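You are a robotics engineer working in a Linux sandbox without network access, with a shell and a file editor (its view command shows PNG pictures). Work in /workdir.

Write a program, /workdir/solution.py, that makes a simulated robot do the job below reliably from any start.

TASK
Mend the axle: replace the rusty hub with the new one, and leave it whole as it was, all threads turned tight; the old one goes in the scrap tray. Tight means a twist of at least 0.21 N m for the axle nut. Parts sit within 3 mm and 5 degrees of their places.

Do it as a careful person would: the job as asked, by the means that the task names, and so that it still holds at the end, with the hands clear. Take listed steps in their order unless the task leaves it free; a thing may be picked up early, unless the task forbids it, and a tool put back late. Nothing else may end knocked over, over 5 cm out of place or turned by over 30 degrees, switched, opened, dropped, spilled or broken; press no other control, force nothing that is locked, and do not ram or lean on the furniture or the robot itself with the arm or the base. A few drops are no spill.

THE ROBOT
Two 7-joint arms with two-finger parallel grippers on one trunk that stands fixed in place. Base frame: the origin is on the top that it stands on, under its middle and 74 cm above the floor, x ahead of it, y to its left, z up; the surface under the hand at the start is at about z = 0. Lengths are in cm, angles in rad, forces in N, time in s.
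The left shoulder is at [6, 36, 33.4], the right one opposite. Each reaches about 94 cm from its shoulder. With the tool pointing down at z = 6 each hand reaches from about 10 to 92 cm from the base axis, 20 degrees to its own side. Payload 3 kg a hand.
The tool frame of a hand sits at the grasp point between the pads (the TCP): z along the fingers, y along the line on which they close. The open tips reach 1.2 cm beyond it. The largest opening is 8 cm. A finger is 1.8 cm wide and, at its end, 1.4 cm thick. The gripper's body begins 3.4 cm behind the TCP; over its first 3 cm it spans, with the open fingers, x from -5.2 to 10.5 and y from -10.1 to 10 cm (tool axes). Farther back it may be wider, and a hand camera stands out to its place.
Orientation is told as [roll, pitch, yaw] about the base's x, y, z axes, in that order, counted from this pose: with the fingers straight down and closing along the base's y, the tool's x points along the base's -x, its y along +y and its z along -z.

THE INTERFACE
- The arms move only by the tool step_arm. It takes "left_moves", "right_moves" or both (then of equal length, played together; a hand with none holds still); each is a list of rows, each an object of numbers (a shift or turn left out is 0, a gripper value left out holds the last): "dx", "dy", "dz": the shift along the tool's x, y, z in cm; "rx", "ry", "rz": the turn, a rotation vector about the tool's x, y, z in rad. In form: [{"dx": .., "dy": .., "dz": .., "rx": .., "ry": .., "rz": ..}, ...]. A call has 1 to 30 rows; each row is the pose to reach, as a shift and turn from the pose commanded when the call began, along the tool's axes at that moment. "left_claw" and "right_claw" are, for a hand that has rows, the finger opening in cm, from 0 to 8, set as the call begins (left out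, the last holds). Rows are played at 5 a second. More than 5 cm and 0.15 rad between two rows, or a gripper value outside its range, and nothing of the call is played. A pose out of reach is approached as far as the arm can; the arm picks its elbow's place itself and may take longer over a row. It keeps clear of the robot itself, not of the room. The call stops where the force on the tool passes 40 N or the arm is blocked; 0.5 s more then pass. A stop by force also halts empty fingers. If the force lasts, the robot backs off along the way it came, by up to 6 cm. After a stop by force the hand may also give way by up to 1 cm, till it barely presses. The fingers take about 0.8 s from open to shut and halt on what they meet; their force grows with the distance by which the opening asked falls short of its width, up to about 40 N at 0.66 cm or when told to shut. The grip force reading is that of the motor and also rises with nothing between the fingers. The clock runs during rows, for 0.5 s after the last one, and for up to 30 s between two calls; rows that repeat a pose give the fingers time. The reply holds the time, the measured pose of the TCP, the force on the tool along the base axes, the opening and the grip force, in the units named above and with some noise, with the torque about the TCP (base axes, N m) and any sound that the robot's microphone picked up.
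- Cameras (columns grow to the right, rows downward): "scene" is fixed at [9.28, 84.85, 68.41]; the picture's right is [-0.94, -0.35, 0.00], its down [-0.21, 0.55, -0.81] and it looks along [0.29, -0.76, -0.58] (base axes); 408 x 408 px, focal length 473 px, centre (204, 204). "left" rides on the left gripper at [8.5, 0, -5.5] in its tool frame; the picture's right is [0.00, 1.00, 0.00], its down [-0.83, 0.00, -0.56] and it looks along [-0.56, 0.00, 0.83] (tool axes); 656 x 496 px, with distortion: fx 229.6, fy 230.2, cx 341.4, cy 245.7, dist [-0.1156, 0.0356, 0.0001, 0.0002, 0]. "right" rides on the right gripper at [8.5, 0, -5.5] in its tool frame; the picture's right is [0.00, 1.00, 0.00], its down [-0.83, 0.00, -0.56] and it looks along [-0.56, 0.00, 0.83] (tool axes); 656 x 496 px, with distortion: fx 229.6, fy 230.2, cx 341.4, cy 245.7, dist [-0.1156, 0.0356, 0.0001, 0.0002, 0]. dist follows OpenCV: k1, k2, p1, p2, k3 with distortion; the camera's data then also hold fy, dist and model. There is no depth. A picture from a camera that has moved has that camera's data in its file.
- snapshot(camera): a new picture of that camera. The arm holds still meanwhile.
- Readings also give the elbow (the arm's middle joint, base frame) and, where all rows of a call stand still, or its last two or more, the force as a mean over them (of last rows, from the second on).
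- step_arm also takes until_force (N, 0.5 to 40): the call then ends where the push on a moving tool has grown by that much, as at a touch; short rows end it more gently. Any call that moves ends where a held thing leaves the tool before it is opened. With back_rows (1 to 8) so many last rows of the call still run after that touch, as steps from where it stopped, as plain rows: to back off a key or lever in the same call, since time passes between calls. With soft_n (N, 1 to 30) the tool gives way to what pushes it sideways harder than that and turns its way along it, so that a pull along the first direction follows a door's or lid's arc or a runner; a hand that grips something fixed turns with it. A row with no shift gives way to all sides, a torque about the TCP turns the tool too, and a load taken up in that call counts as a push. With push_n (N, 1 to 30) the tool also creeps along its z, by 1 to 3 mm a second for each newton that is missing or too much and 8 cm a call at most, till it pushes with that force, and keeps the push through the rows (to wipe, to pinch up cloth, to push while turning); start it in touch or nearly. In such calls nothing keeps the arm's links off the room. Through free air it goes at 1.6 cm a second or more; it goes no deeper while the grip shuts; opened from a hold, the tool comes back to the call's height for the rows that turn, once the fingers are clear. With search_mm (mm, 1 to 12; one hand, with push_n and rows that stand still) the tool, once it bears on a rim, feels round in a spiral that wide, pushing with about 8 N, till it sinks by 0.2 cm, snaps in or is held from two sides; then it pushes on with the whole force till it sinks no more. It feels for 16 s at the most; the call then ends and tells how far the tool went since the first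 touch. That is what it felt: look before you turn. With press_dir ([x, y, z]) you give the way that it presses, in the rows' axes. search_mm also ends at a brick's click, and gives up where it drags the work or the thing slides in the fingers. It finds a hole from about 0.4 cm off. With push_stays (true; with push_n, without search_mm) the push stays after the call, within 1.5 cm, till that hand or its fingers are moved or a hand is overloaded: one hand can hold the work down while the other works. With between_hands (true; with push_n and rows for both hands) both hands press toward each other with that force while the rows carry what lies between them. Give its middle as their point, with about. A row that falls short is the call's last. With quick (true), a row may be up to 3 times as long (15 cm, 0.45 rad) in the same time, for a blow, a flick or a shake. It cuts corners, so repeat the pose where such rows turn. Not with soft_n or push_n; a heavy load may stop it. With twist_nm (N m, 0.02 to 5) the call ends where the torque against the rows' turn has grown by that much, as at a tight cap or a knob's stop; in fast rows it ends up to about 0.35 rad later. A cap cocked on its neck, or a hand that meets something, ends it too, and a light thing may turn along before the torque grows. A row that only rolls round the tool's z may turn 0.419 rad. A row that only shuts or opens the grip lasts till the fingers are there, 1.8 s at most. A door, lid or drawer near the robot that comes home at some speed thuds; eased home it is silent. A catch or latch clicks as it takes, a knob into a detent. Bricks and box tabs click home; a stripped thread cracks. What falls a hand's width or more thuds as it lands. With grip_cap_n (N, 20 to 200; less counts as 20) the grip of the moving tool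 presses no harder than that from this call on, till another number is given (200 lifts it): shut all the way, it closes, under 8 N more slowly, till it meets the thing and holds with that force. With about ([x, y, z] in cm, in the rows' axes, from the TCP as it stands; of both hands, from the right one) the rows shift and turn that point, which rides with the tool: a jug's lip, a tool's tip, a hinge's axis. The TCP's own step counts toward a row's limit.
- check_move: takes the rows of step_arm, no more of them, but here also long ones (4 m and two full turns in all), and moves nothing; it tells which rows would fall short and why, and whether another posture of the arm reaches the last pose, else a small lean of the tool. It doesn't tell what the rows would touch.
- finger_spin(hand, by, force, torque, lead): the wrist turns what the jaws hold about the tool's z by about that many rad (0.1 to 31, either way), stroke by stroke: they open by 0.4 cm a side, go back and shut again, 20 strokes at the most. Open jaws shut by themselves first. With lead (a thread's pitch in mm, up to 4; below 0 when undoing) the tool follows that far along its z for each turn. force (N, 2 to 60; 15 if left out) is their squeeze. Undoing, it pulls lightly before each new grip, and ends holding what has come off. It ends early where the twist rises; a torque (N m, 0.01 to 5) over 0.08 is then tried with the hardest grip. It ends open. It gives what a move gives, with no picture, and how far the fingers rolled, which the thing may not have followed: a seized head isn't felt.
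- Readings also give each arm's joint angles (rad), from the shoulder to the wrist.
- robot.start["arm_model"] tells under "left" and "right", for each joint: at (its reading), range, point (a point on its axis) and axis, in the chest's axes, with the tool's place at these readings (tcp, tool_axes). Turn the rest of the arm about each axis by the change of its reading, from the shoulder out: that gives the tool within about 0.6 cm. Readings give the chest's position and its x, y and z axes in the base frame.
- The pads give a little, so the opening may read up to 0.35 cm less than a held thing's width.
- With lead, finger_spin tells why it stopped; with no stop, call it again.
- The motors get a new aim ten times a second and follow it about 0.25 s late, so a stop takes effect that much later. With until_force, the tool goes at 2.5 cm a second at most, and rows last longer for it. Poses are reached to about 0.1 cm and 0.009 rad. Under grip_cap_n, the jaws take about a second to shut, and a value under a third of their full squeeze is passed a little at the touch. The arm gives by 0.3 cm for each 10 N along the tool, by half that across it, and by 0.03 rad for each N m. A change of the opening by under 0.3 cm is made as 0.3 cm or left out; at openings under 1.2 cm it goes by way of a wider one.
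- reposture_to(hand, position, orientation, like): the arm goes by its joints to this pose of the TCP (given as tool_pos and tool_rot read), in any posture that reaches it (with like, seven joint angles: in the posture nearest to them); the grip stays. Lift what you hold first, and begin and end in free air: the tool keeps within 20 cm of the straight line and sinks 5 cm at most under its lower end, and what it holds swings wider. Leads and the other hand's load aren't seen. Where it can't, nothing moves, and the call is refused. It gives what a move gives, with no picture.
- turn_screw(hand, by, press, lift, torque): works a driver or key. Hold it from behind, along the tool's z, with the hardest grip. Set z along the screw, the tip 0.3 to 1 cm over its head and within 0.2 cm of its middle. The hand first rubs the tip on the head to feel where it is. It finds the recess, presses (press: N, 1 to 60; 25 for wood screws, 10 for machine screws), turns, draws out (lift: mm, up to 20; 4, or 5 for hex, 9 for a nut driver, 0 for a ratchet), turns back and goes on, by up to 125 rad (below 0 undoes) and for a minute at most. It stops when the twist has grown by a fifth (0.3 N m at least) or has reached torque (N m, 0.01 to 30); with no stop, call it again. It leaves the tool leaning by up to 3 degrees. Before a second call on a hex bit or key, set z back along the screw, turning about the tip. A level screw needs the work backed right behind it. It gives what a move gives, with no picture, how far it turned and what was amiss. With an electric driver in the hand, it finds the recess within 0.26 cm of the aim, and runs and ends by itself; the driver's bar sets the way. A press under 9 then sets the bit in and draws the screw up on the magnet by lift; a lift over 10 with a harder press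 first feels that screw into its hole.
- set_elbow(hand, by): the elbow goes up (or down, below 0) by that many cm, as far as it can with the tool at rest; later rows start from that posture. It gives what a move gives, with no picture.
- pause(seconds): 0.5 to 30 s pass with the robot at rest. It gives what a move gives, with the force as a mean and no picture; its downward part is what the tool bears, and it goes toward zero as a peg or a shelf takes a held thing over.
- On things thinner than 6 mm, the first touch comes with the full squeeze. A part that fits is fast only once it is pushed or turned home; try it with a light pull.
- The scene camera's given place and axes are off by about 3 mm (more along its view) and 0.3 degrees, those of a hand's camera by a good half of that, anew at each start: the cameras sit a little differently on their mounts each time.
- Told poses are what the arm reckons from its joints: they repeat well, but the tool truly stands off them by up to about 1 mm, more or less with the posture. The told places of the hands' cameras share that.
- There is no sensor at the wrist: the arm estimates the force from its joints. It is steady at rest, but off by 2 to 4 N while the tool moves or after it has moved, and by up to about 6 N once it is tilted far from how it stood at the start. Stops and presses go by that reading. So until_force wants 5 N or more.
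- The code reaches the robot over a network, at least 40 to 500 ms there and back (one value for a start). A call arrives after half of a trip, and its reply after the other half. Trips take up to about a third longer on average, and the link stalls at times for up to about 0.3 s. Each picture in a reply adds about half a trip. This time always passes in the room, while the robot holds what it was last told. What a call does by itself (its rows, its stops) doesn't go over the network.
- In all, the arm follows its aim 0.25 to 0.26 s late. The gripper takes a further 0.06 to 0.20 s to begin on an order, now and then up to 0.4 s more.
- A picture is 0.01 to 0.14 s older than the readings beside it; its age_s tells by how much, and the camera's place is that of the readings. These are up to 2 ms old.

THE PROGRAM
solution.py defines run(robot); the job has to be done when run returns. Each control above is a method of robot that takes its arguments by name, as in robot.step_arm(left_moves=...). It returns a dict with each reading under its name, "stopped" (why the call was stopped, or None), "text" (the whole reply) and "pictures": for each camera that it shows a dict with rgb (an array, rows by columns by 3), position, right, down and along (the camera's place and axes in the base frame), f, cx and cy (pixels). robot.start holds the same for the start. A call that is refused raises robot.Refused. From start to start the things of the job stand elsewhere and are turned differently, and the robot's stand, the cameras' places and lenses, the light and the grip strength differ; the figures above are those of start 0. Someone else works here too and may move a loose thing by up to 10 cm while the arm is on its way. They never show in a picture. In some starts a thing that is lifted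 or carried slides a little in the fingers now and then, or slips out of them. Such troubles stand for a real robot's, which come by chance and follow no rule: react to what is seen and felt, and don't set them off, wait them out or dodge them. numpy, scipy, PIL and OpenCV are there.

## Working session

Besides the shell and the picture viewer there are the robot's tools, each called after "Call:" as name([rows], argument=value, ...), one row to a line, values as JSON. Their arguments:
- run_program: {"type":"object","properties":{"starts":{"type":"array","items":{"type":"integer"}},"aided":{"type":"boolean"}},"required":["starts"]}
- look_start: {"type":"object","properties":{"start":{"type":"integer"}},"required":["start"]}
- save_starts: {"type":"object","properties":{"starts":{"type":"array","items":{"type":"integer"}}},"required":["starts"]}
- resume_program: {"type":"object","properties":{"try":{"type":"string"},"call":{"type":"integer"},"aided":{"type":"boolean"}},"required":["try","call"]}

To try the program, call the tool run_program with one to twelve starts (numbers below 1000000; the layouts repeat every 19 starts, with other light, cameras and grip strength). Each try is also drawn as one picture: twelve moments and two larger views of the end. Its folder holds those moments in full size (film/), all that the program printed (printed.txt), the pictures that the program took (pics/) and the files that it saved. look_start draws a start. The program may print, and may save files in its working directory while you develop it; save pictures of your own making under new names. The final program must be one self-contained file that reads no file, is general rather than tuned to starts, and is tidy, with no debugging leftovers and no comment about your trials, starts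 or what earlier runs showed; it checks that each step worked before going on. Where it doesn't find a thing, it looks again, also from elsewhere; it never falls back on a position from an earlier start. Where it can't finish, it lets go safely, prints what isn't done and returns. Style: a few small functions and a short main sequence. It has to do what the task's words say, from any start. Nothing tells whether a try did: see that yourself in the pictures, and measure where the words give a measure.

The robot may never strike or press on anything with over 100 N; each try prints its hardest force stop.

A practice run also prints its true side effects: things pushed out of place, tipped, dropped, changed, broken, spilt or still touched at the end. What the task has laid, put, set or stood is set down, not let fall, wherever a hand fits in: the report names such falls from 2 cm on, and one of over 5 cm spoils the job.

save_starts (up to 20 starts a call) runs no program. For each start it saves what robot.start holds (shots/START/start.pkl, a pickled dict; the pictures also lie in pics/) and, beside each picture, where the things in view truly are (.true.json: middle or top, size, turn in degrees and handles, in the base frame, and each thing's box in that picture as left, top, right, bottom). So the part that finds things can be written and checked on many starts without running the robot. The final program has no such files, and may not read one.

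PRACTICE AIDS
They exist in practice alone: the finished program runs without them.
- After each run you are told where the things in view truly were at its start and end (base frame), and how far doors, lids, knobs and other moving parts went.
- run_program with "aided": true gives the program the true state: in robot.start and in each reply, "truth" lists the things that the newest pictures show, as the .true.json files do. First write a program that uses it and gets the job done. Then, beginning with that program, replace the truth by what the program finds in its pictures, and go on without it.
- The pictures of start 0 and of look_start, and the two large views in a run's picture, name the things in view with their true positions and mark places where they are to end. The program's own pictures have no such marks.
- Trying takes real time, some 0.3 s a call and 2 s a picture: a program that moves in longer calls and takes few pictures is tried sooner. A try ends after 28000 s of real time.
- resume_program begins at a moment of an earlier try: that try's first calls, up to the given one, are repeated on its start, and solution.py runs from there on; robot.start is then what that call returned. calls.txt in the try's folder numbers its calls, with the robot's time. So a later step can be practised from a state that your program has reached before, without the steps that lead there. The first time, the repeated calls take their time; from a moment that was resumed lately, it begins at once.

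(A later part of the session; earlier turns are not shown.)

```bash
cd /workdir && cat src/d_job.py
```

```text
# ---------------------------------------------------------------- the job

CAMERA = (8.5, 0, -5.5)  # in the hand's frame
LOOK_LEAN = 0.6  # at this lean the camera looks straight down
LOOKOUTS = [(48, 45, 0.2), (50, 20, -0.3), (45, -12, -0.8), (26, 5, -1.0), (30, 30, -0.2)]  # x, y, yaw; left hand
MANNERS = [(0, False), (-0.3, False), (0.3, False), (0, True), (0.4, True), (-0.6, False), (0.6, False)]
TIGHT = 0.4  # N m
TRIES = 10


class Job:
    """The steps that the hands take on the bench. One hand works at a time while the other rests."""

    def __init__(self, robot):
        self.robot, self.bench = robot, Bench()
        self.hands = [Hand(robot, "left"), Hand(robot, "right")]
        self.hand, self.held, self.grip, self.studs = self.hands[0], None, None, 0.0

    # ------------------------------------------------------------ getting about

    def clearance(self, tool, things, lifts=np.zeros(1)):
        """How far the hand and its load keep from everything, at this pose raised by each of the lifts."""
        points, radii = self.hand.balls(tool, self.hand.opening if self.held else 8)
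        floor = (points[:, 2] - radii + 1.0).min() + lifts
        if self.held:
            load = hull(self.held, tool @ self.grip)
            points, radii = np.vstack([points, load]), np.r_[radii, np.zeros(len(load))]
        points = points + lifts[:, None, None] * UP
        gaps = np.minimum(distance_to(things, points), self.bench.room.gap(points) - 1) - radii
        return np.minimum(gaps.min(1), 3 * floor)

    def travel(self, target):
        """Go to the target, as low as the things in between allow."""
        self.hand.untangle()
        path = [self.hand.aimed] + self.hand.route(target, 1.5)
        things, lifts = self.bench.others(self.held), np.arange(0, 32, 0.5)
        gaps = np.array([self.clearance(tool, things, lifts) for tool in path])
        need = lifts[np.argmax(gaps >= np.minimum(1.2, gaps.max(1, keepdims=True)), 1)]
        apart = abs(np.arange(len(path)) - np.arange(len(path))[:, None])
        need = (ndimage.maximum_filter1d(need, 3) - 2.0 * apart).max(1)
        raised = [shifted(tool, lift * UP) for tool, lift in zip(path, need)]
        stride = 1 if self.held else 2
        self.hand.go(*raised[stride * (need[0] == 0):-1:stride], *raised[-1:] * int(need[-1] > 0), target, step=3.5)
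        self.hand.raise_elbow()

    def choose(self, poses, ignore=(), above=0.0, least=-0.8):
        """The roomiest and handiest of these poses that the arm reaches, coming down from above."""
        def merit(tool):
            gap = self.clearance(tool, self.bench.others(*ignore))[0]
            return min(gap, 2.5) + 4 * min(gap, 0) - self.hand.strain(tool), gap

        for (_, gap), tool in sorted(((merit(tool), tool) for tool in poses), key=lambda item: -item[0][0])[:8]:
            if gap > least and self.hand.reaches(tool, above):
                return tool
        return None

    def hands_for(self, point, lean, first):
        """Both hands, the better one for working at this point and lean ahead of the other."""
        def strain(hand):
            return max(0, 33 - 26 * lean - hand.span(point), hand.span(point) - 72), hand is not first
        return sorted(self.hands, key=strain)

    def fitter(self, name):
        """The hand that takes this part off the axle or puts it on."""
        return self.hands_for(self.bench["axle"][:3, 3], PARTS[name].lean, self.hands[0])[0]

    def use(self, hand):
        """Go on with this hand."""
        if hand is not self.hand:
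            self.travel(self.hand.rest)
            self.hand = hand
        if not hand.mount.any():
            self.calibrate()

    # ------------------------------------------------------------ looking

    def look_down(self, point, height):
        """A picture from straight above a point."""
        for hand in self.hands_for(point, LOOK_LEAN, self.hand):
            self.use(hand)
            yaws = hand.yaw_at(point, np.arange(-2.4, 1.7, 0.4))
            for lift in (height, height + 8, height + 16):
                tool = self.choose([tool_pose(point + [2.5 * np.cos(yaw), 2.5 * np.sin(yaw), lift], yaw, LOOK_LEAN)
                                    for yaw in yaws], least=1.0)
                if tool is not None:
                    self.travel(tool)
                    return hand.look()
        raise Setback("there is no place to look from")

    def look_round(self, point, radius):
        """Slanting pictures of something this big from three sides."""
        self.use(self.hands_for(point, 0.2, self.hand)[0])
        views = []
        for twist in (1.2, -0.7, -2.6)[::1 if self.hand.joints[6] > WRIST_MIDDLE else -1]:
            for back, size in ((4, 1), (0, 1), (8, 1.7), (0, 1.7), (-4, 1.7), (2, 2.6)):
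                tools = [tool_pose(point + moved(pose(turn=yaw * UP), (-back, 0, (7 + radius) * size)), yaw)
                         for yaw in self.hand.yaw_at(point, twist + np.array([-0.5, 0, 0.5]))]
                tool = self.choose([tool for tool in tools if self.bench.room.in_sight(point, moved(tool, CAMERA))],
                                   least=1.0)
                if tool is not None:
                    self.travel(tool)
                    views.append(self.hand.look())
                    break
        return views

    def look_around(self, shift=0):
        """Pictures of the table from high above."""
        hand, views = self.hand, []
        for x, y, yaw in LOOKOUTS:
            tool = tool_pose((x + shift, y * hand.sign, 36), yaw * hand.sign, LOOK_LEAN)
            if not hand.reaches(tool, 0):
                continue
            if self.bench.room:
                self.travel(tool)
            else:
                hand.go(*hand.route(tool, 4.0))
            views.append(hand.look())
        return views

    def survey(self):
        """Find the axle, the new hub and the tray, and map the rest."""
        bench, views = self.bench, []
        wanted = {"rusty hub": [pose(HUB.seat * UP)], "new hub": [pose()], "tray": rests("tray")}
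        self.hands[1].go(self.hands[1].rest)
        for shift in (0, -5, 5):
            views = self.look_around(shift)
            for name in wanted.keys() - bench.keys():
                match, place = bench.refine(name, search(name, wanted[name], TABLE, views)[0], views, 0.5)
                if match > LEAST_MATCH[name]:
                    bench[name] = place
            if len(bench) == len(wanted):
                break
        else:
            raise GiveUp(f"not found: {', '.join(wanted.keys() - bench.keys())}")
        bench["rusty hub"][2, 3] = HUB.seat
        bench["axle"] = shifted(bench["rusty hub"], -HUB.seat * UP)
        bench["axle"] = best_turn("axle", bench, views)
        bench.update({name: bench.seat(name) for name in ("spacer", "nut", "cap")})
        bench.room = Room(views, bench)
        self.studs = heading(bench["rusty hub"][:3, 0]) - heading(bench["axle"][:3, 0])

    def calibrate(self):
        """Look at the axle from several sides, which tells its place and how the camera sits on the hand."""
        bench, views = self.bench, []
        above = bench["axle"][:3, 3] + 21 * UP
        for twist, lean in ((0, 0.55), (1.2, 0), (-2.0, 0), (-1.0, 0), (0, 0)):
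            self.travel(tool_pose(above, self.hand.yaw_at(above, twist), lean))
            views.append(self.hand.look())
        places = fit(bench.stack(), bench, views, (0.5, 0.07, 0.0), [0.17] * 3 + [0.003] * 3)
        if edge_share("axle", bench | places, views) < 0.3:
            self.hand.mount[:] = 0
            raise Setback("the axle could not be measured")
        bench.update(places)

    def measure_grip(self, view):
        """See how the held part sits in the fingers. Returns False if it is far from how it was taken."""
        name, things = self.held, self.bench | {self.held: self.hand.pose @ self.grip}
        things[name] = best_shift(name, things, [view], grid([0.0], [0.0], np.arange(-0.9, 0.5, 0.05)))
        things |= fit([name], things, [view], (0.1, 0.15, 0.03))
        seen = edge_share(name, things, [view]) > 0.3
        if seen:
            self.grip = np.linalg.inv(self.hand.pose) @ things[name]
        self.bench[name] = self.hand.pose @ self.grip
        return seen

    def check(self, name):
        """Look whether a thing is where it should be, and search for it if it isn't."""
        if name not in self.bench or not self.bench.measure(name, [self.hand.look()], 1.0):
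            self.find(name)

    def find(self, name):
        """Search for a thing that has fallen or was moved: first near its last place, then all over the table."""
        bench, tried, best = self.bench, [], (LEAST_MATCH[name], None)
        last = bench.pop(name, self.hand.pose)[:3, 3] * [1, 1, 0]
        for hand, shift in ((None, 0), (self.hands[0], 0), (self.hands[1], 0), (self.hands[0], 5)):
            self.use(hand or self.hand)
            self.hand.jaws(8)
            views = self.look_around(shift) if hand else [self.look_down(last, 26)]
            for spot in islice(bench.guesses(name, views, last, [] if shift else tried), 3):
                close = self.look_round(spot + middle(name, pose()), radius_of(name))
                if len(close) > 1:
                    best = max(best, bench.recognise(name, spot, close), key=lambda item: item[0])
                if best[0] > 1.3 * LEAST_MATCH[name]:
                    break
            if best[0] > (1 if hand else 1.3) * LEAST_MATCH[name]:
                bench[name] = best[1]
                return
        raise GiveUp(f"the {name} was not found")

    # ------------------------------------------------------------ handling

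    def plan_grasp(self, name):
        """Take the hand that gets at a part. Returns its pose and the manner of the grasp."""
        bench, on_axle = self.bench, self.bench.on_axle(name)
        for hand in self.hands_for(bench[name][:3, 3], PARTS[name].lean, self.fitter(name)):
            self.use(hand)
            for manner in MANNERS:
                tool = self.choose(grasps(name, bench[name], *manner), bench.stack() if on_axle else [name], 6)
                if tool is not None:
                    return tool, manner
        raise GiveUp(f"no hand can get at the {name}")

    def reach_for(self, name):
        """Bring the open fingers around a part, correcting by sight on the way."""
        tool, manner = self.plan_grasp(name)
        bench, hand, on_axle = self.bench, self.hand, self.bench.on_axle(name)
        hover = max(hull(name, bench[name])[:, 2].max(), AXLE_TIP * on_axle) + 3.2 - tool[2, 3]
        hand.jaws(width(name, np.linalg.inv(tool) @ bench[name]) + 2.8)
        for height in (hover, 0):
            if height:
                self.travel(shifted(tool, height * UP))
            elif hand.lower(tool[2, 3], 0.45) and hand.pose[2, 3] > tool[2, 3] + 0.3:
                raise Setback("the fingers met something")
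            view = hand.look()
            if on_axle:
                bench.measure_axle(view)
            if not bench.measure(name, [view], 1.5 if height and not on_axle else 0.5):
                raise Setback("it is no longer there")
            tool = min(grasps(name, bench[name], *manner), default=tool,
                       key=lambda other: np.linalg.norm(difference(tool, other)[3:]))
            hand.aim(shifted(tool, height * UP))

    def take(self, name):
        """Grip a part and lift it clear; the nut is unscrewed."""
        self.reach_for(name)
        bench, hand = self.bench, self.hand
        grip = np.linalg.inv(hand.pose) @ bench[name]
        if name == "nut" and bench.over_axle(bench[name][:3, 3], 0.5) and upright(bench[name]):
            hand.jaws(4.5)
            hand.spin(-1, "come off")
        else:
            hand.jaws(0)
        if abs(hand.opening - width(name, grip)) > 0.7:
            raise Setback("the fingers did not get hold of it")
        self.held, self.grip = name, grip
        if bench.on_axle(name):
            hand.rise(1.0, step=0.15)
        self.lift()

    def lift(self):
        """Raise the held part straight up, off the axle or the table."""
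        self.bench[self.held] = self.hand.pose @ self.grip
        clear = AXLE_TIP + 1.3 - hull(self.held, self.bench[self.held])[:, 2].min()
        self.hand.rise(max(clear, 0.1) if self.bench.on_axle(self.held) else 1.5)

    def tilt_at(self, lean):
        """The held part's tilt at this lean of the hand."""
        tilt = tilt_of(tool_pose((0, 0, 0), 0, lean) @ self.grip)
        return min(tilt, np.pi - tilt) if PARTS[self.held].either_way else tilt

    def can_grasp(self, name, place):
        return any(self.clearance(tool, self.bench.others(name))[0] > 0.3 for tool in grasps(name, place))

    def carry(self, goals, height, ignore=()):
        """Bring the held part above the best place in the first group of goals that has one. Returns that place."""
        for group in goals:
            tool = self.choose([goal @ np.linalg.inv(self.grip) for goal in group], [self.held, *ignore], height)
            if tool is not None:
                self.travel(shifted(tool, height * UP))
                return tool @ self.grip
        raise Setback("the hand cannot get to its place")

    def release(self):
        """Open the fingers and raise them till they are above everything around them."""
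        if self.held:
            self.bench[self.held], self.held = self.hand.pose @ self.grip, None
        self.hand.jaws(self.hand.opening + 1.6)
        lifts = np.arange(0, 20, 0.5)
        below = self.hand.pose[:3, 3] + grid([-3, 0, 3], [-3, 0, 3], [-2.8]) + lifts[:, None, None] * UP
        blocked = (distance_to(self.bench, below).min(1) < 0.3) | (below[:, 0, 2] < 0)
        self.hand.rise(lifts[blocked].max(initial=0) + 0.5)

    def set_down(self, spots):
        """Put the held part down on one of these spots, as upright as the hand can turn it."""
        name, hand = self.held, self.hand
        lean = min(np.linspace(*LEANS, 131), key=lambda lean: self.tilt_at(lean) + 0.1 * abs(lean))
        goals = [[resting(name, tool_pose(spot, yaw, lean) @ self.grip, spot) for yaw in around(16)] for spot in spots]
        if self.tilt_at(lean) > 0.6:
            goals = [[goal for goal in group if self.can_grasp(name, settled(name, goal))] for group in goals] + goals
        goal = self.carry(goals, 1.5)
        self.measure_grip(hand.look())
        hand.aim(shifted(goal, 1.2 * UP) @ np.linalg.inv(self.grip))
        if not hand.lower(hand.pose[2, 3] - 2.5, 0.2):
            raise Setback("it did not come to stand")
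        self.release()
        self.bench[name] = settled(name, shifted(goal, (self.bench[name] - goal)[:3, 3] * [1, 1, 0]))
        self.check(name)

    def park(self):
        """Put the held part down on the open table."""
        self.set_down(self.bench.free_spots(self.held, [self.hand, self.fitter(self.held)]))

    def slide_on(self, name, depth):
        """Bring the held part down over the axle till its underside is at this height."""
        bench, hand = self.bench, self.hand
        turns = np.arange(4) * np.pi / 2 + self.studs if name == "new hub" else around(16)
        goals = [bench["axle"] @ pose(depth * UP, turn * UP) for turn in turns]
        goal, view = self.carry([goals], AXLE_TIP + 1.3 - depth, bench.stack()), hand.look()
        if not self.measure_grip(view):
            raise Setback("it sits askew in the fingers")
        bench.measure_axle(view, name)
        goal[:3, 3] = moved(bench["axle"], depth * UP)
        tool = goal @ np.linalg.inv(self.grip)
        hand.aim(shifted(tool, (AXLE_TIP + 0.6 - depth) * UP))
        hand.lower(tool[2, 3] - 0.5)
        if hand.pose[2, 3] > tool[2, 3] + 0.3:
            hand.press(9, search_mm=4)
        if hand.pose[2, 3] > tool[2, 3] + 0.45:
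            raise Setback("it does not go onto the axle")

    def press_home(self):
        """Press the held cap till it clicks."""
        for force in (20, 30):
            self.hand.press(force, rows=8)
            if "snap" in " ".join(self.hand.heard):
                return
        raise Setback("it does not click home")

    def recover(self, name):
        """After a setback: put down what the hand still holds, draw back, and see where the part is."""
        if not self.held:
            self.release()
            self.check(name)
        elif abs(self.hand.opening - width(name, self.grip)) < 0.7 and "left the tool" not in self.hand.stopped:
            self.lift()
            self.park()
        else:
            self.release()
            self.find(name)

    def withdraw(self):
        """Put down whatever the hand still holds, here if nowhere else, and leave the work."""
        if self.held:
            with suppress(GiveUp, Setback, self.robot.Refused):
                self.recover(self.held)
        with suppress(Setback, self.robot.Refused):
            if self.held:
                self.hand.lower(1.0)
                self.release()
            self.hand.rise(max(26 - self.hand.pose[2, 3], 0.1))

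    # ------------------------------------------------------------ the steps; each says whether it is done

    def take_off(self, name):
        if self.bench[name][2, 3] > 0.3 or not upright(self.bench[name]):
            self.take(name)
            self.park()
        return self.bench[name][2, 3] <= 0.3 and upright(self.bench[name])

    def scrap(self, name):
        if not self.bench.in_tray(name):
            self.take(name)
            self.set_down([moved(self.bench["tray"], TRAY_FLOOR * UP)])
        self.look_down(self.bench["tray"][:3, 3], 22)
        self.check("tray")
        return self.bench.in_tray(name)

    def put_on(self, name):
        if name in ("new hub", "spacer") and self.bench.seated(name):
            return True
        self.take(name)
        if self.hand is not self.fitter(name) or self.tilt_at(PARTS[name].lean) > 0.15:
            self.park()
            return False
        self.hand.heard.clear()
        self.slide_on(name, THREAD_START if name == "nut" else PARTS[name].seat)
        if name == "cap":
            self.press_home()
        if name == "nut":
            self.held, self.bench[name] = None, self.bench.seat(name)
            self.hand.spin(1, "rose to the torque", torque=TIGHT)
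        self.release()
        self.check(name)
        return self.bench.seated(name)

    def keep_at(self, step, name):
        """Do a step; after a setback let go, look where the part is and do it again."""
        setback = None
        for _ in range(TRIES):
            try:
                if setback:
                    self.recover(name)
                    setback = None
                if step(name):
                    return
            except Setback as error:
                setback = error
                print(f"{name}: {setback}")
        raise GiveUp("it did not work in several tries")


def run(robot):
    job = Job(robot)
    steps = [(job.take_off, "cap"), (job.take_off, "nut"), (job.take_off, "spacer"), (job.scrap, "rusty hub"),
             (job.put_on, "new hub"), (job.put_on, "spacer"), (job.put_on, "nut"), (job.put_on, "cap")]
    try:
        job.survey()
        while steps:
            job.keep_at(*steps[0])
            steps.pop(0)
        print("The axle is mended.")
    except (GiveUp, Setback, robot.Refused) as reason:
        print(f"Stopped: {reason}. Not done:", ", ".join(f"{step.__name__} {name}" for step, name in steps))
    job.withdraw()
```

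```bash
cd /workdir && cat src/z_debug.py src/y_drops.py src/x_data.py src/x_hub.py src/x_flip.py; cat mk.sh lg.sh sm.sh dev/ed.py dev/u.py; ls runs | tail -12; ./lg.sh 029_start59 | tail -40
```

```text
# ======== debug wrapper (not part of the final program)
import pickle, time as _time
np.set_printoptions(precision=2, suppress=True, linewidth=220)
_NM = {'dust cap': 'cap', 'axle nut': 'nut', 'thrust spacer': 'spacer', 'rusty hub': 'rusty hub', 'new hub': 'new hub', 'scrap tray': 'tray'}
_LOG, _DEPTH, _S, _STACK = open("log.txt", "w", buffering=1), [0], dict(t=0, n=0, truth={}, job=None, shots=[]), []
def _log(*a): print(f"{_S['n']:3d} {_S['t']:6.1f}" + "  " * _DEPTH[0], *a, file=_LOG)
class _Counting:
    def __init__(s, r): s._r, s.start = r, r.start
    def __getattr__(s, k):
        def call(**a): _S['n'] += 1; return getattr(s._r, k)(**a)
        return call
class _Robot:
    def __init__(s, r): s._r, s.start, s.Refused = _Counting(r), r.start, r.Refused
    def __getattr__(s, k):
        def call(**a):
            hook = globals().get("_HOOK")
            r = hook(s._r, k, a) if hook else getattr(s._r, k)(**a)
            _S['t'] = r.get('time', _S['t']); j = _S['job']; sd = j.hand.side
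            for t in r.get('truth') or []:
                if t['name'] in _NM and k == 'snapshot': _S['truth'][_NM[t['name']]] = t
            if k == 'snapshot':
                p = dict(r['pictures'][a['camera']]); h = j.hand
                pickle.dump(dict(pic={q: v for q, v in p.items() if q != 'rgb'}, png=cv2.imencode('.png', p['rgb'])[1], truth=r.get('truth'), things=dict(j.bench), mount=h.mount.copy(), white=h.white / h.white[1], opening=h.opening, tool=h.pose, held=j.held, grip=j.grip, stack=list(_STACK), who=_S.get('who'), side=sd, studs=j.studs, group=_S.get('group')), open(f"v{_S['n']:03d}.pkl", "wb"))
                _log("snapshot")
            elif k == 'check_move':
                if "every row is in reach" not in r['text']: _log("check: NO", r['text'].split("\n")[-1][:130])
            else:
                ex = [l[:60] for l in r['text'].split("\n") if l.startswith(("heard", "fingers rolled")) or ("out of reach" in l and k != 'set_elbow')]
                o = {q: (len(v) if q.endswith('moves') else v) for q, v in a.items() if q not in ("press_dir", "hand", "force", "lead", "position", "orientation", "like")}
                _log(k[:4] + ('R' if sd == 'right' else ''), *[f"{q[-5:]}={v:.3g}" for q, v in o.items()], np.array(r[sd + '_tool_pos']), np.array(r[sd + '_tool_rot']), 'F', np.array(r[sd + '_wrist_force']).round(), 'op', r[sd + '_opening'], *(['q', np.array(r[sd + '_joint angles']).round(1)] if k != 'step_arm' or len(a.get(sd + '_moves', [])) > 12 else []), *ex, (r['stopped'] or '').split('hand): ')[-1][:60])
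            return r
        return call
def _vs(name):
    j, t = _S['job'], _S['truth'].get(name)
    if name not in j.bench: return f"(true {t.get('centre')} tilt {t.get('tilt')})" if t else ''
    p = j.bench[name]; m = middle(name, p)
    o = f"at {m} yaw {np.degrees(heading(p[:3, 0])):.0f} tilt {np.degrees(tilt_of(p)):.0f}"
    if t: o += f" ERR {m - (t.get('centre') or t['top'])} true tilt {t.get('tilt')} yaw {t['yaw']}"
    return o
def _wrap(cls, name):
    f = getattr(cls, name)
    def g(self, *a, **k):
        if cls is Job: _S['job'] = self
        j = _S['job']; who = a[0] if a and isinstance(a[0], str) else j.held
        if name == 'look_round': _S['group'] = (_S['n'], a[0])
        if who and name in ('find', 'take', 'check'): _S['who'] = who
        if name not in ('measure', 'measure_grip', 'measure_axle', 'look_round', 'refine', 'travel', 'lift', 'guesses', 'recognise', 'release', 'carry'): _log(">", name, who or '', _vs(who) if name in ('take',) else '')
        _DEPTH[0] += 1; _STACK.append(name); before = j.bench.get('axle'); g0 = j.grip
        try: r = f(self, *a, **k)
        except (Setback, GiveUp) as e:
            if not hasattr(e, 'told'): _log("SETBACK", e); e.told = 1
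            raise
        finally: _DEPTH[0] -= 1; _STACK.pop()
        if name == 'refine': _S['match'] = r[0]
        if name == 'refine' and 'measure' not in _STACK: _S.setdefault('refs', []).append(f"{r[0]:.2f}/{np.degrees(tilt_of(r[1])):.0f}")
        if name in ('recognise', 'survey'): _log("refines", *a[1:2], *_S.pop('refs', []), *([f"=> {r[0]:.2f}", middle(who, r[1]) if r[0] else '', len(a[2])] if name == 'recognise' else []))
        if name == 'measure': _log("measure", who, r, f"m={_S['match']:.2f}", _vs(who))
        if name == 'measure_grip': _log("grip", who, r, f"e={edge_share(who, j.bench, [a[0]]):.2f}", 'change', difference(g0, j.grip), _vs(who))
        if name in ('measure_axle', 'calibrate'): _log("axle", j.bench['axle'][:3, 3], difference(before, j.bench['axle'])[:3], j.hand.mount if name == 'calibrate' else '')
        if name in ('take_off', 'scrap', 'put_on', 'find'): _log("<", name, who, r, _vs(who), f"cpu {_time.process_time():.0f}")
        return r
    g.__name__ = name; setattr(cls, name, g)
for _n in "survey calibrate measure measure_axle measure_grip refine recognise look_round travel lift check find take carry release set_down slide_on press_home recover take_off scrap put_on turn_over".split():
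    for _c in (Job, Bench):
        if hasattr(_c, _n): _wrap(_c, _n)
_run = run
def run(robot):
    try: _run(_Robot(robot))
    finally: _log("END cpu", _time.process_time())


# ======== practice drops (not part of the final program)
_DROP_P = 0.3
def _HOOK(robot, name, args):
    j = _S['job']
    if 'rng' not in _S: _S['rng'] = np.random.default_rng(int(robot.start['pictures']['left']['rgb'].sum()) % 100000)
    rng = _S['rng']
    if name == 'step_arm' and j and j.held and _STACK[-1] in ('travel', 'lift') and _S.get('drops', 0) < 7 and rng.random() < _DROP_P * (0.4 if _STACK[-1] == 'lift' else 1):
        _S['drops'] = _S.get('drops', 0) + 1; sd = j.hand.side; mv, cl = sd + '_moves', sd + '_claw'
        rows = args[mv]; k = int(rng.integers(1, max(2, len(rows) - 1)))
        P = [pose([r[q] for q in ROW_KEYS[:3]], [r[q] for q in ROW_KEYS[3:]]) for r in rows]
        r = robot.step_arm(**{mv: rows[:k]})
        rest = [dict(zip(ROW_KEYS, map(float, difference(np.eye(4), np.linalg.inv(P[k - 1]) @ p)))) for p in P[k:k + 2]] or [{}]
        _log("PRACTICE DROP", j.held, "at", np.array(r[sd + '_tool_pos']))
        robot.step_arm(**{mv: rest, cl: min(8, r[sd + '_opening'] + 0.9)})
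        r = dict(robot.step_arm(**{mv: [{}], cl: 0})); r['stopped'] = 'practice: it left the tool'
        return r
    return getattr(robot, name)(**args)


# ======== practice: extra pictures after a loss
_find = Job.find
def _find2(self, name):
    keep = self.bench.pop(name, self.hand.pose); self.hand.jaws(8); _S['truth'].pop(name, None); _S['who'] = name; _STACK.append('data')
    try:
        self.look_down(keep[:3, 3] * [1, 1, 0], 26); t = _S['truth'].get(name)
        if t and 'centre' in t: self.look_round(np.array(t['centre']), radius_of(name))
        if name in ('spacer', 'cap') and _S['rng'].random() < 0.5: self.look_round(self.bench['axle'][:3, 3] + 11 * UP, radius_of(name))
    finally: _STACK.pop()
    self.bench[name] = keep
    return _find(self, name)
Job.find = _find2


# ======== practice: drop the new hub upside down
def _run(robot):
    job = Job(robot); b = job.bench; job.survey(); name = 'new hub'; h = job.hand
    PARTS[name] = HUB._replace(lean=-0.35)
    job.keep_at(lambda n: job.take(n) or True, name); PARTS[name] = HUB
    spot = next(b.free_spots(name, [h]))
    job.travel(tool_pose(spot + 16 * UP, h.yaw_at(spot), 0)); h.go(tool_pose(spot + 11 * UP, h.yaw_at(spot), 1.0)); h.go(tool_pose(spot + 11 * UP, h.yaw_at(spot), 1.7))
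    h.jaws(8); job.held = None; b.pop(name); robot.pause(seconds=3); h.rise(12); h.go(tool_pose(spot + 26 * UP, h.yaw_at(spot), 0.6))
    _S['who'] = name; h.look(); t = _S['truth'][name]; _log('TRUE', t)
    job.look_round(np.array(t['centre']), 6.1); job.look_down(np.array(t['centre']), 10)


# ======== practice: turn the nut and the spacer over, then mount them
def _run(robot):
    job = Job(robot); b = job.bench; job.survey()
    for n in ('cap', 'nut', 'spacer'): job.keep_at(job.take_off, n)
    for n in ('nut', 'spacer'):
        PARTS[n] = PARTS[n]._replace(either_way=False)
        b[n] = resting(n, b[n] @ pose(turn=(np.pi, 0, 0)), b[n][:3, 3] * [1, 1, 0])
        job.keep_at(job.take_off, n); job.hand.look(); _log('TRUE', _S['truth'][n])
    for n in ('spacer', 'nut', 'cap'): job.keep_at(job.put_on, n)
#!/bin/sh
# mk.sh [debug files...]: build solution.py
cd /workdir; cat src/a_see.py src/b_move.py src/c_bench.py src/d_job.py "$@" > solution.py; python3 -m py_compile solution.py && wc -l solution.py
#!/bin/sh
# lg.sh run [grep -v pattern]: condensed log
grep -v "snapshot\|> release\|> carry\|_claw=[1-9]" /workdir/runs/$1/log.txt | sed 's/  */ /g; s/\[ /[/g; s/ \]/]/g; s/the force on the tool changed.*/TOUCH/; s/left hand would fall short: //; s/step moves/m/' | cut -c1-${2:-170}
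#!/bin/sh
# sm.sh run [width]: events only
grep "SETBACK\|PRACTICE\|refines\|< \|False\|check: NO\|repo \|heard: \(thud\|crack\|clat\)\|out of reach\|END" /workdir/runs/$1/log.txt | grep -v "< take_off .* True\|< put_on .* True\|< scrap .* True\|slipped" | sed 's/  */ /g; s/\[ /[/g; s/ \]/]/g; s/ cpu [0-9]*$//; s/true tilt/T/; s/ yaw [-0-9.]*//g; s/^ *\([0-9]*\) [0-9.]* /\1 /; s/\(refines \[[^]]*\]\).* =>/\1 =>/; s/hand would fall short.*(row [0-9]*://; s/PRACTICE //' | awk '/check: NO/{n++; if(n>1) next} !/check: NO/{n=0} NR>1{print}' | cut -c1-${2:-120}
def sub(f,a,b):
    s=open(f).read(); assert s.count(a)==1,(f,a,s.count(a)); open(f,'w').write(s.replace(a,b))
def between_(f,a,b,new):
    s=open(f).read(); i=s.index(a); k=s.index(b,i); open(f,'w').write(s[:i]+new+s[k:])
B='/workdir/src/b_move.py'; C='/workdir/src/c_bench.py'; D='/workdir/src/d_job.py'; A='/workdir/src/a_see.py'; Z='/workdir/src/z_debug.py'
import sys,pickle,glob,time,types
exec(''.join(open(f'/workdir/src/{n}.py').read() for n in ('a_see','b_move','c_bench','d_job')))
np.set_printoptions(precision=2,suppress=True,linewidth=200)
def load(f): return pickle.load(open(f,'rb'))
def shot(f,mount=None):
    d=load(f); p=dict(d['pic'],rgb=cv2.imdecode(d['png'],1)); d['view']=View(p,d['opening'],d['mount'] if mount is None else mount,d['white']); return d
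_rooms={}
def fakejob(run,n):
    fs=sorted(glob.glob(f'/workdir/runs/{run}/v*.pkl')); d=shot(f'/workdir/runs/{run}/v{n:03d}.pkl')
    st=load('/workdir/shots/0/start.pkl'); j=Job(types.SimpleNamespace(start=st)); j.bench.update(d['things']); j.held,j.grip=d['held'],d['grip']
    h=j.hand=j.hands[d.get('side')=='right']; h.aimed=h.pose=d['tool']; h.opening=d['opening']; h.joints=np.r_[np.zeros(6),h.twist_at(h.pose)]; h.mount=d['mount']
    if run not in _rooms: _rooms[run]=Room([shot(f)['view'] for f in fs[:5]],shot(fs[5])['things'])
    j.bench.room=_rooms[run]; return j,d
NM = {'dust cap': 'cap', 'axle nut': 'nut', 'thrust spacer': 'spacer', 'rusty hub': 'rusty hub', 'new hub': 'new hub', 'scrap tray': 'tray'}
def truth(d,name): return next((t for t in d['truth'] or [] if NM.get(t['name'])==name and 'centre' in t),None)
def draw(view,things,names,box=None,sc=3,gain=.75,out=640):
    im=view.picture['rgb'][...,::-1]; pts=[np.zeros(0,complex)]
    for n in names:
        px,sh=view.project(moved(things[n],outline(n,things,view.eye,.25))[:,0]); pts.append(px[sh])
    px=np.concatenate(pts)
    if box is None:
        c=px.mean() if len(px) else 340+240j; h=int(320/sc); box=(int(c.real)-h,int(c.imag)-h,2*h)
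    x0,y0,w=box; sc=out/w; M=np.float32([[sc,0,-(x0-.5)*sc-.5],[0,sc,-(y0-.5)*sc-.5]])
    im=cv2.warpAffine((255*(im/255.)**gain).astype(np.uint8),M,(out,out),flags=cv2.INTER_CUBIC)
    for p in px: cv2.circle(im,(int((M[0]@[p.real,p.imag,1])*16),int((M[1]@[p.real,p.imag,1])*16)),12,(0,255,0),-1,cv2.LINE_AA,4)
    return im
def sheet(ims,cols,f='/workdir/v/m.png',sc=1):
    ims=list(ims)
    while len(ims)%cols: ims.append(np.zeros_like(ims[0]))
    im=np.vstack([np.hstack(ims[i:i+cols]) for i in range(0,len(ims),cols)]); cv2.imwrite(f,cv2.resize(im,None,fx=sc,fy=sc,interpolation=cv2.INTER_AREA))
def label(im,t): cv2.putText(im,t,(4,14),0,.5,(0,255,255),1); return im
026_start43
026_start57
027_start58
027_start59
027_start60
027_start62
028_start58
028_start59
028_start60
028_start62
029_start57
029_start59
 0 0.0 > survey 
 1 4.0 m=16 [44.32 31.89 34.63] [0. 0. 0.] F [1. 0. 2.] op 7.99 
 3 7.0 m=7 [47.96 45. 35.92] [-0. 0.6 0.2] F [0. -1. 2.] op 7.99 
 6 10.8 m=8 [50.02 19.96 36.03] [0. 0.6 -0.3] F [-1. 0. -0.] op 7.99 
 9 15.0 m=10 [44.98 -12.01 35.99] [0. 0.6 -0.8] F [0. 0. 1.] op 7.99 
 12 18.9 m=8 [26.03 5.06 35.99] [-0. 0.6 -1.] F [-0. -0. 0.] op 7.99 
 15 22.8 m=8 [30. 29.99 36.02] [-0. 0.6 -0.2] F [-1. -0. 1.] op 7.99 
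 16 22.8 refines 0.69/0 0.39/0 0.91/0
 16 22.8 > take new hub at [39.39 32.92 2.84] yaw -24 tilt 0 ERR [-0.21 -0.08 0.24] true tilt 0 yaw -24.0
 17 34.2 m=12 [32.04 59.99 48.09] [-0. -0.01 0.7] F [-0. -1. 1.] op 7.99 
 18 35.6 set_ by=20 [32.05 59.99 48.08] [-0. -0.01 0.7] F [0. -2. -0.] op 7.99 q [-0.4 -0.7 -0.3 2.3 -0.2 1.5 0.1] 
 18 35.6 > calibrate 
 19 41.5 stepR moves=24 [34.79 6.3 22.02] [0. 0.53 0.94] F [-1. 1. 2.] op 7.99 q [0.9 0.3 0.1 1.9 -0. 1.5 0.] 
 20 42.9 stepR moves=2 [34.83 9.03 21.02] [0. 0.55 1.] F [-2. 1. 0.] op 7.99 
 22 47.2 stepR moves=13 [34.87 9.06 20.99] [0. 0. -0.2] F [-1. -1. -0.] op 7.99 q [1. 0.1 0. 2.2 -0. 0.8 1.2] 
 24 53.7 stepR moves=24 [34.88 9.07 20.99] [0. -0. 2.65] F [-0. -1. 2.] op 7.99 q [0.7 0.1 0.3 2.2 -0. 0.8 -1.6] 
 25 55.5 stepR moves=4 [34.88 9.07 20.99] [0. 0. 3.] F [-0. 0. 0.] op 7.99 
 27 59.3 stepR moves=10 [34.84 9.06 20.97] [0. -0. 2.] F [-0. -0. 1.] op 7.99 
 29 62.9 stepR moves=10 [34.84 9.05 21.01] [-0. 0. 1.] F [-0. -0. -0.] op 7.99 
 30 62.9 axle [34.92 8.95 0.02] [0.07 -0.11 0.02] [-0.09 -0.09 -0.05 0. -0. -0.]
 33 69.1 stepR moves=11 [39.42 32.95 8.64] [-0. -0.35 1.15] F [-1. -1. 1.] op 7.99 
 34 69.1 measure new hub True m=0.74 at [39.57 32.88 2.66] yaw -25 tilt 0 ERR [-0.03 -0.12 0.06] true tilt 0 yaw -24.0
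 35 71.5 stepR moves=2 [39.61 32.88 8.51] [-0. -0.35 1.14] F [-1. -1. 1.] op 7.99 
 36 74.4 stepR moves=10 force=8 [39.55 32.89 4.8] [-0. -0.35 1.14] F [-0. -1. 0.] op 7.99 
 37 74.4 measure new hub True m=0.73 at [39.58 32.91 2.67] yaw -49 tilt 0 ERR [-0.02 -0.09 0.07] true tilt 0 yaw -24.0
 38 77.5 stepR moves=5 [39.66 32.93 4.87] [-0. -0.35 0.72] F [-1. -1. 2.] op 7.99 
 39 79.6 stepR moves=1 _claw=0 [39.62 32.92 4.83] [0. -0.35 0.72] F [-2. -1. 0.] op 5.17 
 40 81.7 stepR moves=2 [39.64 32.89 6.34] [-0. -0.35 0.72] F [-0. -1. -12.] op 5.13 
 41 88.0 stepR moves=24 [53.99 2.81 15.61] [0. -0.02 -0.56] F [-0. 0. -11.] op 5.03 q [1.1 0.5 -0.4 2. 0.2 0.8 1.1] 
 42 90.1 stepR moves=2 [54.53 1.48 15.9] [0. 0. -0.62] F [-1. 0. -11.] op 5.03 
 43 96.3 stepR moves=20 [55.08 -0.02 14.7] [0.06 0.04 -0.6] F [-0. -1. -13.] op 5.03 left hand out of reach, approached as far as the arm can: ro the force on the tool pa
 43 96.3 END cpu 10.233211793
```

```bash
cd /workdir && ./lg.sh 029_start57 | tail -14; cat runs/029_start57/printed.txt | tail -5
```

```text
 28 59.8 stepR moves=10 [34.8 14.25 20.96] [0. 0. 1.05] F [0. 1. 1.] op 7.99 
 29 59.8 axle [35.04 14.09 -0.02] [0.21 -0.17 -0.02] [-0.07 -0.05 -0.2 0. -0. 0.]
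 32 65.5 stepR moves=10 [38.05 37.61 8.47] [-0. -0.35 1.76] F [-1. 1. -1.] op 7.99 
 33 65.5 measure new hub True m=0.75 at [38.3 37.58 2.65] yaw 12 tilt 0 ERR [-0. 0.08 0.05] true tilt 0 yaw 101.0
 34 67.7 stepR moves=2 [38.29 37.57 8.45] [0. -0.35 1.77] F [-1. -0. -1.] op 7.99 
 35 70.6 stepR moves=10 force=8 [38.3 37.61 4.82] [0. -0.35 1.77] F [-2. 0. 0.] op 7.99 
 36 70.6 measure new hub True m=0.67 at [38.3 37.58 2.67] yaw -34 tilt 0 ERR [0. 0.08 0.07] true tilt 0 yaw 101.0
 37 73.9 stepR moves=8 [38.3 37.57 4.79] [0. -0.35 2.55] F [-2. 1. -1.] op 7.99 
 38 75.9 stepR moves=1 _claw=0 [38.33 37.53 4.85] [0. -0.35 2.55] F [-2. -2. -0.] op 5.18 
 39 77.2 stepR moves=2 [38.3 37.49 6.28] [0. -0.35 2.54] F [0. 1. -13.] op 5.18 
 40 83.2 stepR moves=24 [46.65 3.84 13.78] [-0. -0.07 -0.02] F [-1. -1. -12.] op 5.18 q [0.8 0.3 -0. 2.2 -0.1 0.6 0.9] 
 41 85.7 stepR moves=8 [48.97 -6. 16.01] [0. -0. -0.77] F [-1. 0. -12.] op 5.16 
 42 90.6 stepR moves=21 [48.87 -6.47 15.6] [0.02 0. -0.75] F [-5. -13. -17.] op 5.16 left hand out of reach, approached as far as the arm can: ro 
 42 90.6 END cpu 10.456769826
    job.travel(tool_pose(spot + 16 * UP, h.yaw_at(spot), 0)); h.go(tool_pose(spot + 11 * UP, h.yaw_at(spot), 1.0)); h.go(tool_pose(spot + 11 * UP, h.yaw_at(spot), 1.7))
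                                                              ~~~~^^^^^^^^^^^^^^^^^^^^^^^^^^^^^^^^^^^^^^^^^^^^^^^^
  File "solution.py", line 491, in go
    raise Setback("the arm did not get there")
<run_path>.Setback: the arm did not get there
```

```bash
cd /workdir && sed -i 's/PARTS\[name\] = HUB$/PARTS[name] = HUB; h = job.hand/' src/x_hub.py && cat src/x_hub.py | sed -n 4,8p && ./mk.sh src/z_debug.py src/x_hub.py; grep -h "measure new hub" runs/02[0-8]*/log.txt | sed 's/.*m=/m=/; s/at \[[^]]*\]//' | awk '{print}' | tail -30
```

```text
def _run(robot):
    job = Job(robot); b = job.bench; job.survey(); name = 'new hub'; h = job.hand
    PARTS[name] = HUB._replace(lean=-0.35)
    job.keep_at(lambda n: job.take(n) or True, name); PARTS[name] = HUB; h = job.hand
    spot = next(b.free_spots(name, [h]))
1246 solution.py
 11   20.1   measure new hub True e=0.70 c=0.97  yaw 11 tilt 0 ERR [-0.25 -0.06 -0.07] true tilt 0 yaw 101.0
117  435.8   measure new hub True e=0.80 c=1.00  yaw 11 tilt 0 ERR [ 0.01 -0.03  0.02] true tilt 0 yaw 101.0
121  441.2     measure new hub True e=0.76 c=1.00  yaw 11 tilt 0 ERR [ 0.02 -0.03  0.03] true tilt 0 yaw 101.0
123  445.0     measure new hub True e=0.81 c=1.00  yaw 11 tilt 0 ERR [0.02 0.   0.01] true tilt 0 yaw 101.0
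138  483.3     measure new hub True e=0.77 c=1.00  yaw 2 tilt 0 ERR [ 0.03 -0.02  0.05] true tilt 0 yaw 92.0
m=0.70  yaw 11 tilt 0 ERR [-0.25 -0.05 -0.07] true tilt 0 yaw 101.0
m=0.72  yaw 23 tilt 0 ERR [-0.3   0.02  0.66] true tilt 0 yaw 113.0
m=0.69  yaw -33 tilt 0 ERR [-0.24 -0.01 -0.03] true tilt 0 yaw -122.0
m=0.70  yaw 10 tilt 0 ERR [-0.16  0.06  0.01] true tilt 0 yaw 100.0
m=0.73  yaw -24 tilt 0 ERR [0.05 0.02 0.  ] true tilt 0 yaw -24.0
m=0.80  yaw -24 tilt 0 ERR [0.06 0.01 0.03] true tilt 0 yaw -24.0
m=0.73  yaw -90 tilt 0 ERR [-0.01  0.1   0.03] true tilt 0 yaw -90.0
m=0.76  yaw 10 tilt 0 ERR [-0.03  0.02  0.04] true tilt 0 yaw 100.0
m=0.80  yaw 10 tilt 0 ERR [-0.04  0.03  0.03] true tilt 0 yaw 100.0
m=0.75  yaw -90 tilt 0 ERR [ 0.02 -0.02  0.04] true tilt 0 yaw 0.0
m=0.74  yaw -23 tilt 0 ERR [ 0.05 -0.09  0.07] true tilt 0 yaw -24.0
m=0.77  yaw -24 tilt 0 ERR [ 0.05 -0.07  0.05] true tilt 0 yaw -24.0
m=0.73  yaw -15 tilt 0 ERR [0.03 0.09 0.08] true tilt 0 yaw -105.0
m=0.79  yaw -14 tilt 0 ERR [0.04 0.07 0.06] true tilt 0 yaw -105.0
m=0.76  yaw 46 tilt 0 ERR [0.01 0.1  0.06] true tilt 0 yaw -44.0
m=0.75  yaw -24 tilt 0 ERR [ 0.05 -0.08  0.05] true tilt 0 yaw -24.0
m=0.83  yaw -24 tilt 0 ERR [ 0.06 -0.1   0.01] true tilt 0 yaw -24.0
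m=0.88  yaw -106 tilt 180 ERR [ 0.03 -0.06  0.03] true tilt 0 yaw -26.0
m=0.85  yaw -84 tilt 180 ERR [ 0.08 -0.05 -0.  ] true tilt 0 yaw -26.0
m=0.78  yaw -32 tilt 0 ERR [-0.03 -0.03  0.1 ] true tilt 0 yaw -122.0
m=0.87  yaw -32 tilt 0 ERR [-0.03 -0.02  0.06] true tilt 0 yaw -122.0
m=0.72  yaw -89 tilt 0 ERR [-0.09  0.01  0.12] true tilt 0 yaw -179.0
m=0.72  yaw -15 tilt 0 ERR [0.05 0.07 0.08] true tilt 0 yaw -105.0
m=0.78  yaw -14 tilt 0 ERR [0.04 0.06 0.06] true tilt 0 yaw -105.0
m=0.72  yaw 45 tilt 0 ERR [0.09 0.02 0.07] true tilt 0 yaw -45.0
```

Call:
run_program(starts=[57,59], aided=true)

```text
start 57: the program crashed; ended at 90 s after 43 calls; force stops 0; side effects: wh new is still touched; picture: runs/030_start57/film.png
truly, at the start (base frame, cm): new hub middle [38.3, 37.5, 2.6], turned 101.0 degrees; dust cap middle [35.0, 14.0, 13.7], turned -90.0 degrees; rusty hub middle [35.0, 14.0, 8.8], turned -90.0 degrees; scrap tray top [26.4, -10.0, 0.4], turned -105.0 degrees; wheel hub leaflet middle [62.7, 27.0, 13.3], turned -88.0 degrees; rust loosener can middle [68.0, -29.0, 11.0], turned -110.0 degrees
truly, at the end (base frame, cm): new hub middle [47.0, -7.1, 9.4], turned 36.0 degrees; dust cap middle [35.0, 14.0, 13.7], turned -90.0 degrees; rusty hub middle [35.0, 14.0, 8.8], turned -90.0 degrees; scrap tray top [26.4, -10.0, 0.4], turned -105.0 degrees; scrap tray middle [26.4, -10.0, 1.8], turned -105.0 degrees; wheel hub leaflet middle [67.2, 26.4, 13.3], turned -76.0 degrees
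Traceback (most recent call last):
  File "solution.py", line 1233, in run
    try: _run(_Robot(robot))
         ~~~~^^^^^^^^^^^^^^^
  File "solution.py", line 1243, in _run
    job.travel(tool_pose(spot + 16 * UP, h.yaw_at(spot), 0)); h.go(tool_pose(spot + 11 * UP, h.yaw_at(spot), 1.0)); h.go(tool_pose(spot + 11 * UP, h.yaw_at(spot), 1.7))
                                                                                                                    ~~~~^^^^^^^^^^^^^^^^^^^^^^^^^^^^^^^^^^^^^^^^^^^^^^^^
  File "solution.py", line 489, in go
    raise Setback(f"the arm was stopped ({self.stopped})")
<run_path>.Setback: the arm was stopped (stopped in row 10 (right hand): the arm was blocked; the commanded pose is now the measured one)

start 59: the program crashed; ended at 93 s after 44 calls; force stops 0; side effects: wh new is still touched; picture: runs/030_start59/film.png
truly, at the start (base frame, cm): new hub middle [39.6, 33.0, 2.6], turned -24.0 degrees; dust cap middle [35.0, 9.0, 13.7], turned -90.0 degrees; rusty hub middle [35.0, 9.0, 8.8], turned -90.0 degrees; scrap tray top [42.3, -19.9, 0.4], turned -56.0 degrees; wheel hub leaflet middle [62.2, 38.3, 13.3], turned -91.0 degrees; scrap tray middle [42.3, -19.9, 1.8], turned -56.0 degrees
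truly, at the end (base frame, cm): new hub middle [53.2, 0.5, 9.6], turned -40.0 degrees; dust cap middle [35.0, 9.0, 13.7], turned -90.0 degrees; rusty hub middle [35.0, 9.0, 8.8], turned -90.0 degrees; scrap tray top [42.3, -19.9, 0.4], turned -56.0 degrees; scrap tray middle [42.3, -19.9, 1.8], turned -56.0 degrees; wheel hub leaflet middle [62.2, 38.3, 13.3], turned -91.0 degrees; rust loosener can middle [68.0, -34.0, 11.0], turned -110.0 degrees
Traceback (most recent call last):
  File "solution.py", line 1233, in run
    try: _run(_Robot(robot))
         ~~~~^^^^^^^^^^^^^^^
  File "solution.py", line 1243, in _run
    job.travel(tool_pose(spot + 16 * UP, h.yaw_at(spot), 0)); h.go(tool_pose(spot + 11 * UP, h.yaw_at(spot), 1.0)); h.go(tool_pose(spot + 11 * UP, h.yaw_at(spot), 1.7))
                                                                                                                    ~~~~^^^^^^^^^^^^^^^^^^^^^^^^^^^^^^^^^^^^^^^^^^^^^^^^
  File "solution.py", line 488, in go
    if not self.play(path + path[-1:]):
           ~~~~~~~~~^^^^^^^^^^^^^^^^^^
  File "solution.py", line 476, in play
    self.note(self.robot.step_arm(**self.moves(rows), **options))
              ~~~~~~~~~~~~~~~~~~~^^^^^^^^^^^^^^^^^^^^^^^^^^^^^^^
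  File "solution.py", line 1182, in call
    r = hook(s._r, k, a) if hook else getattr(s._r, k)(**a)
                                      ~~~~~~~~~~~~~~~~^^^^^
  File "solution.py", line 1175, in call
    def call(**a): _S['n'] += 1; return getattr(s._r, k)(**a)
                                        ~~~~~~~~~~~~~~~~^^^^^
Refused: row 1 steps farther than a row can; nothing moved
```

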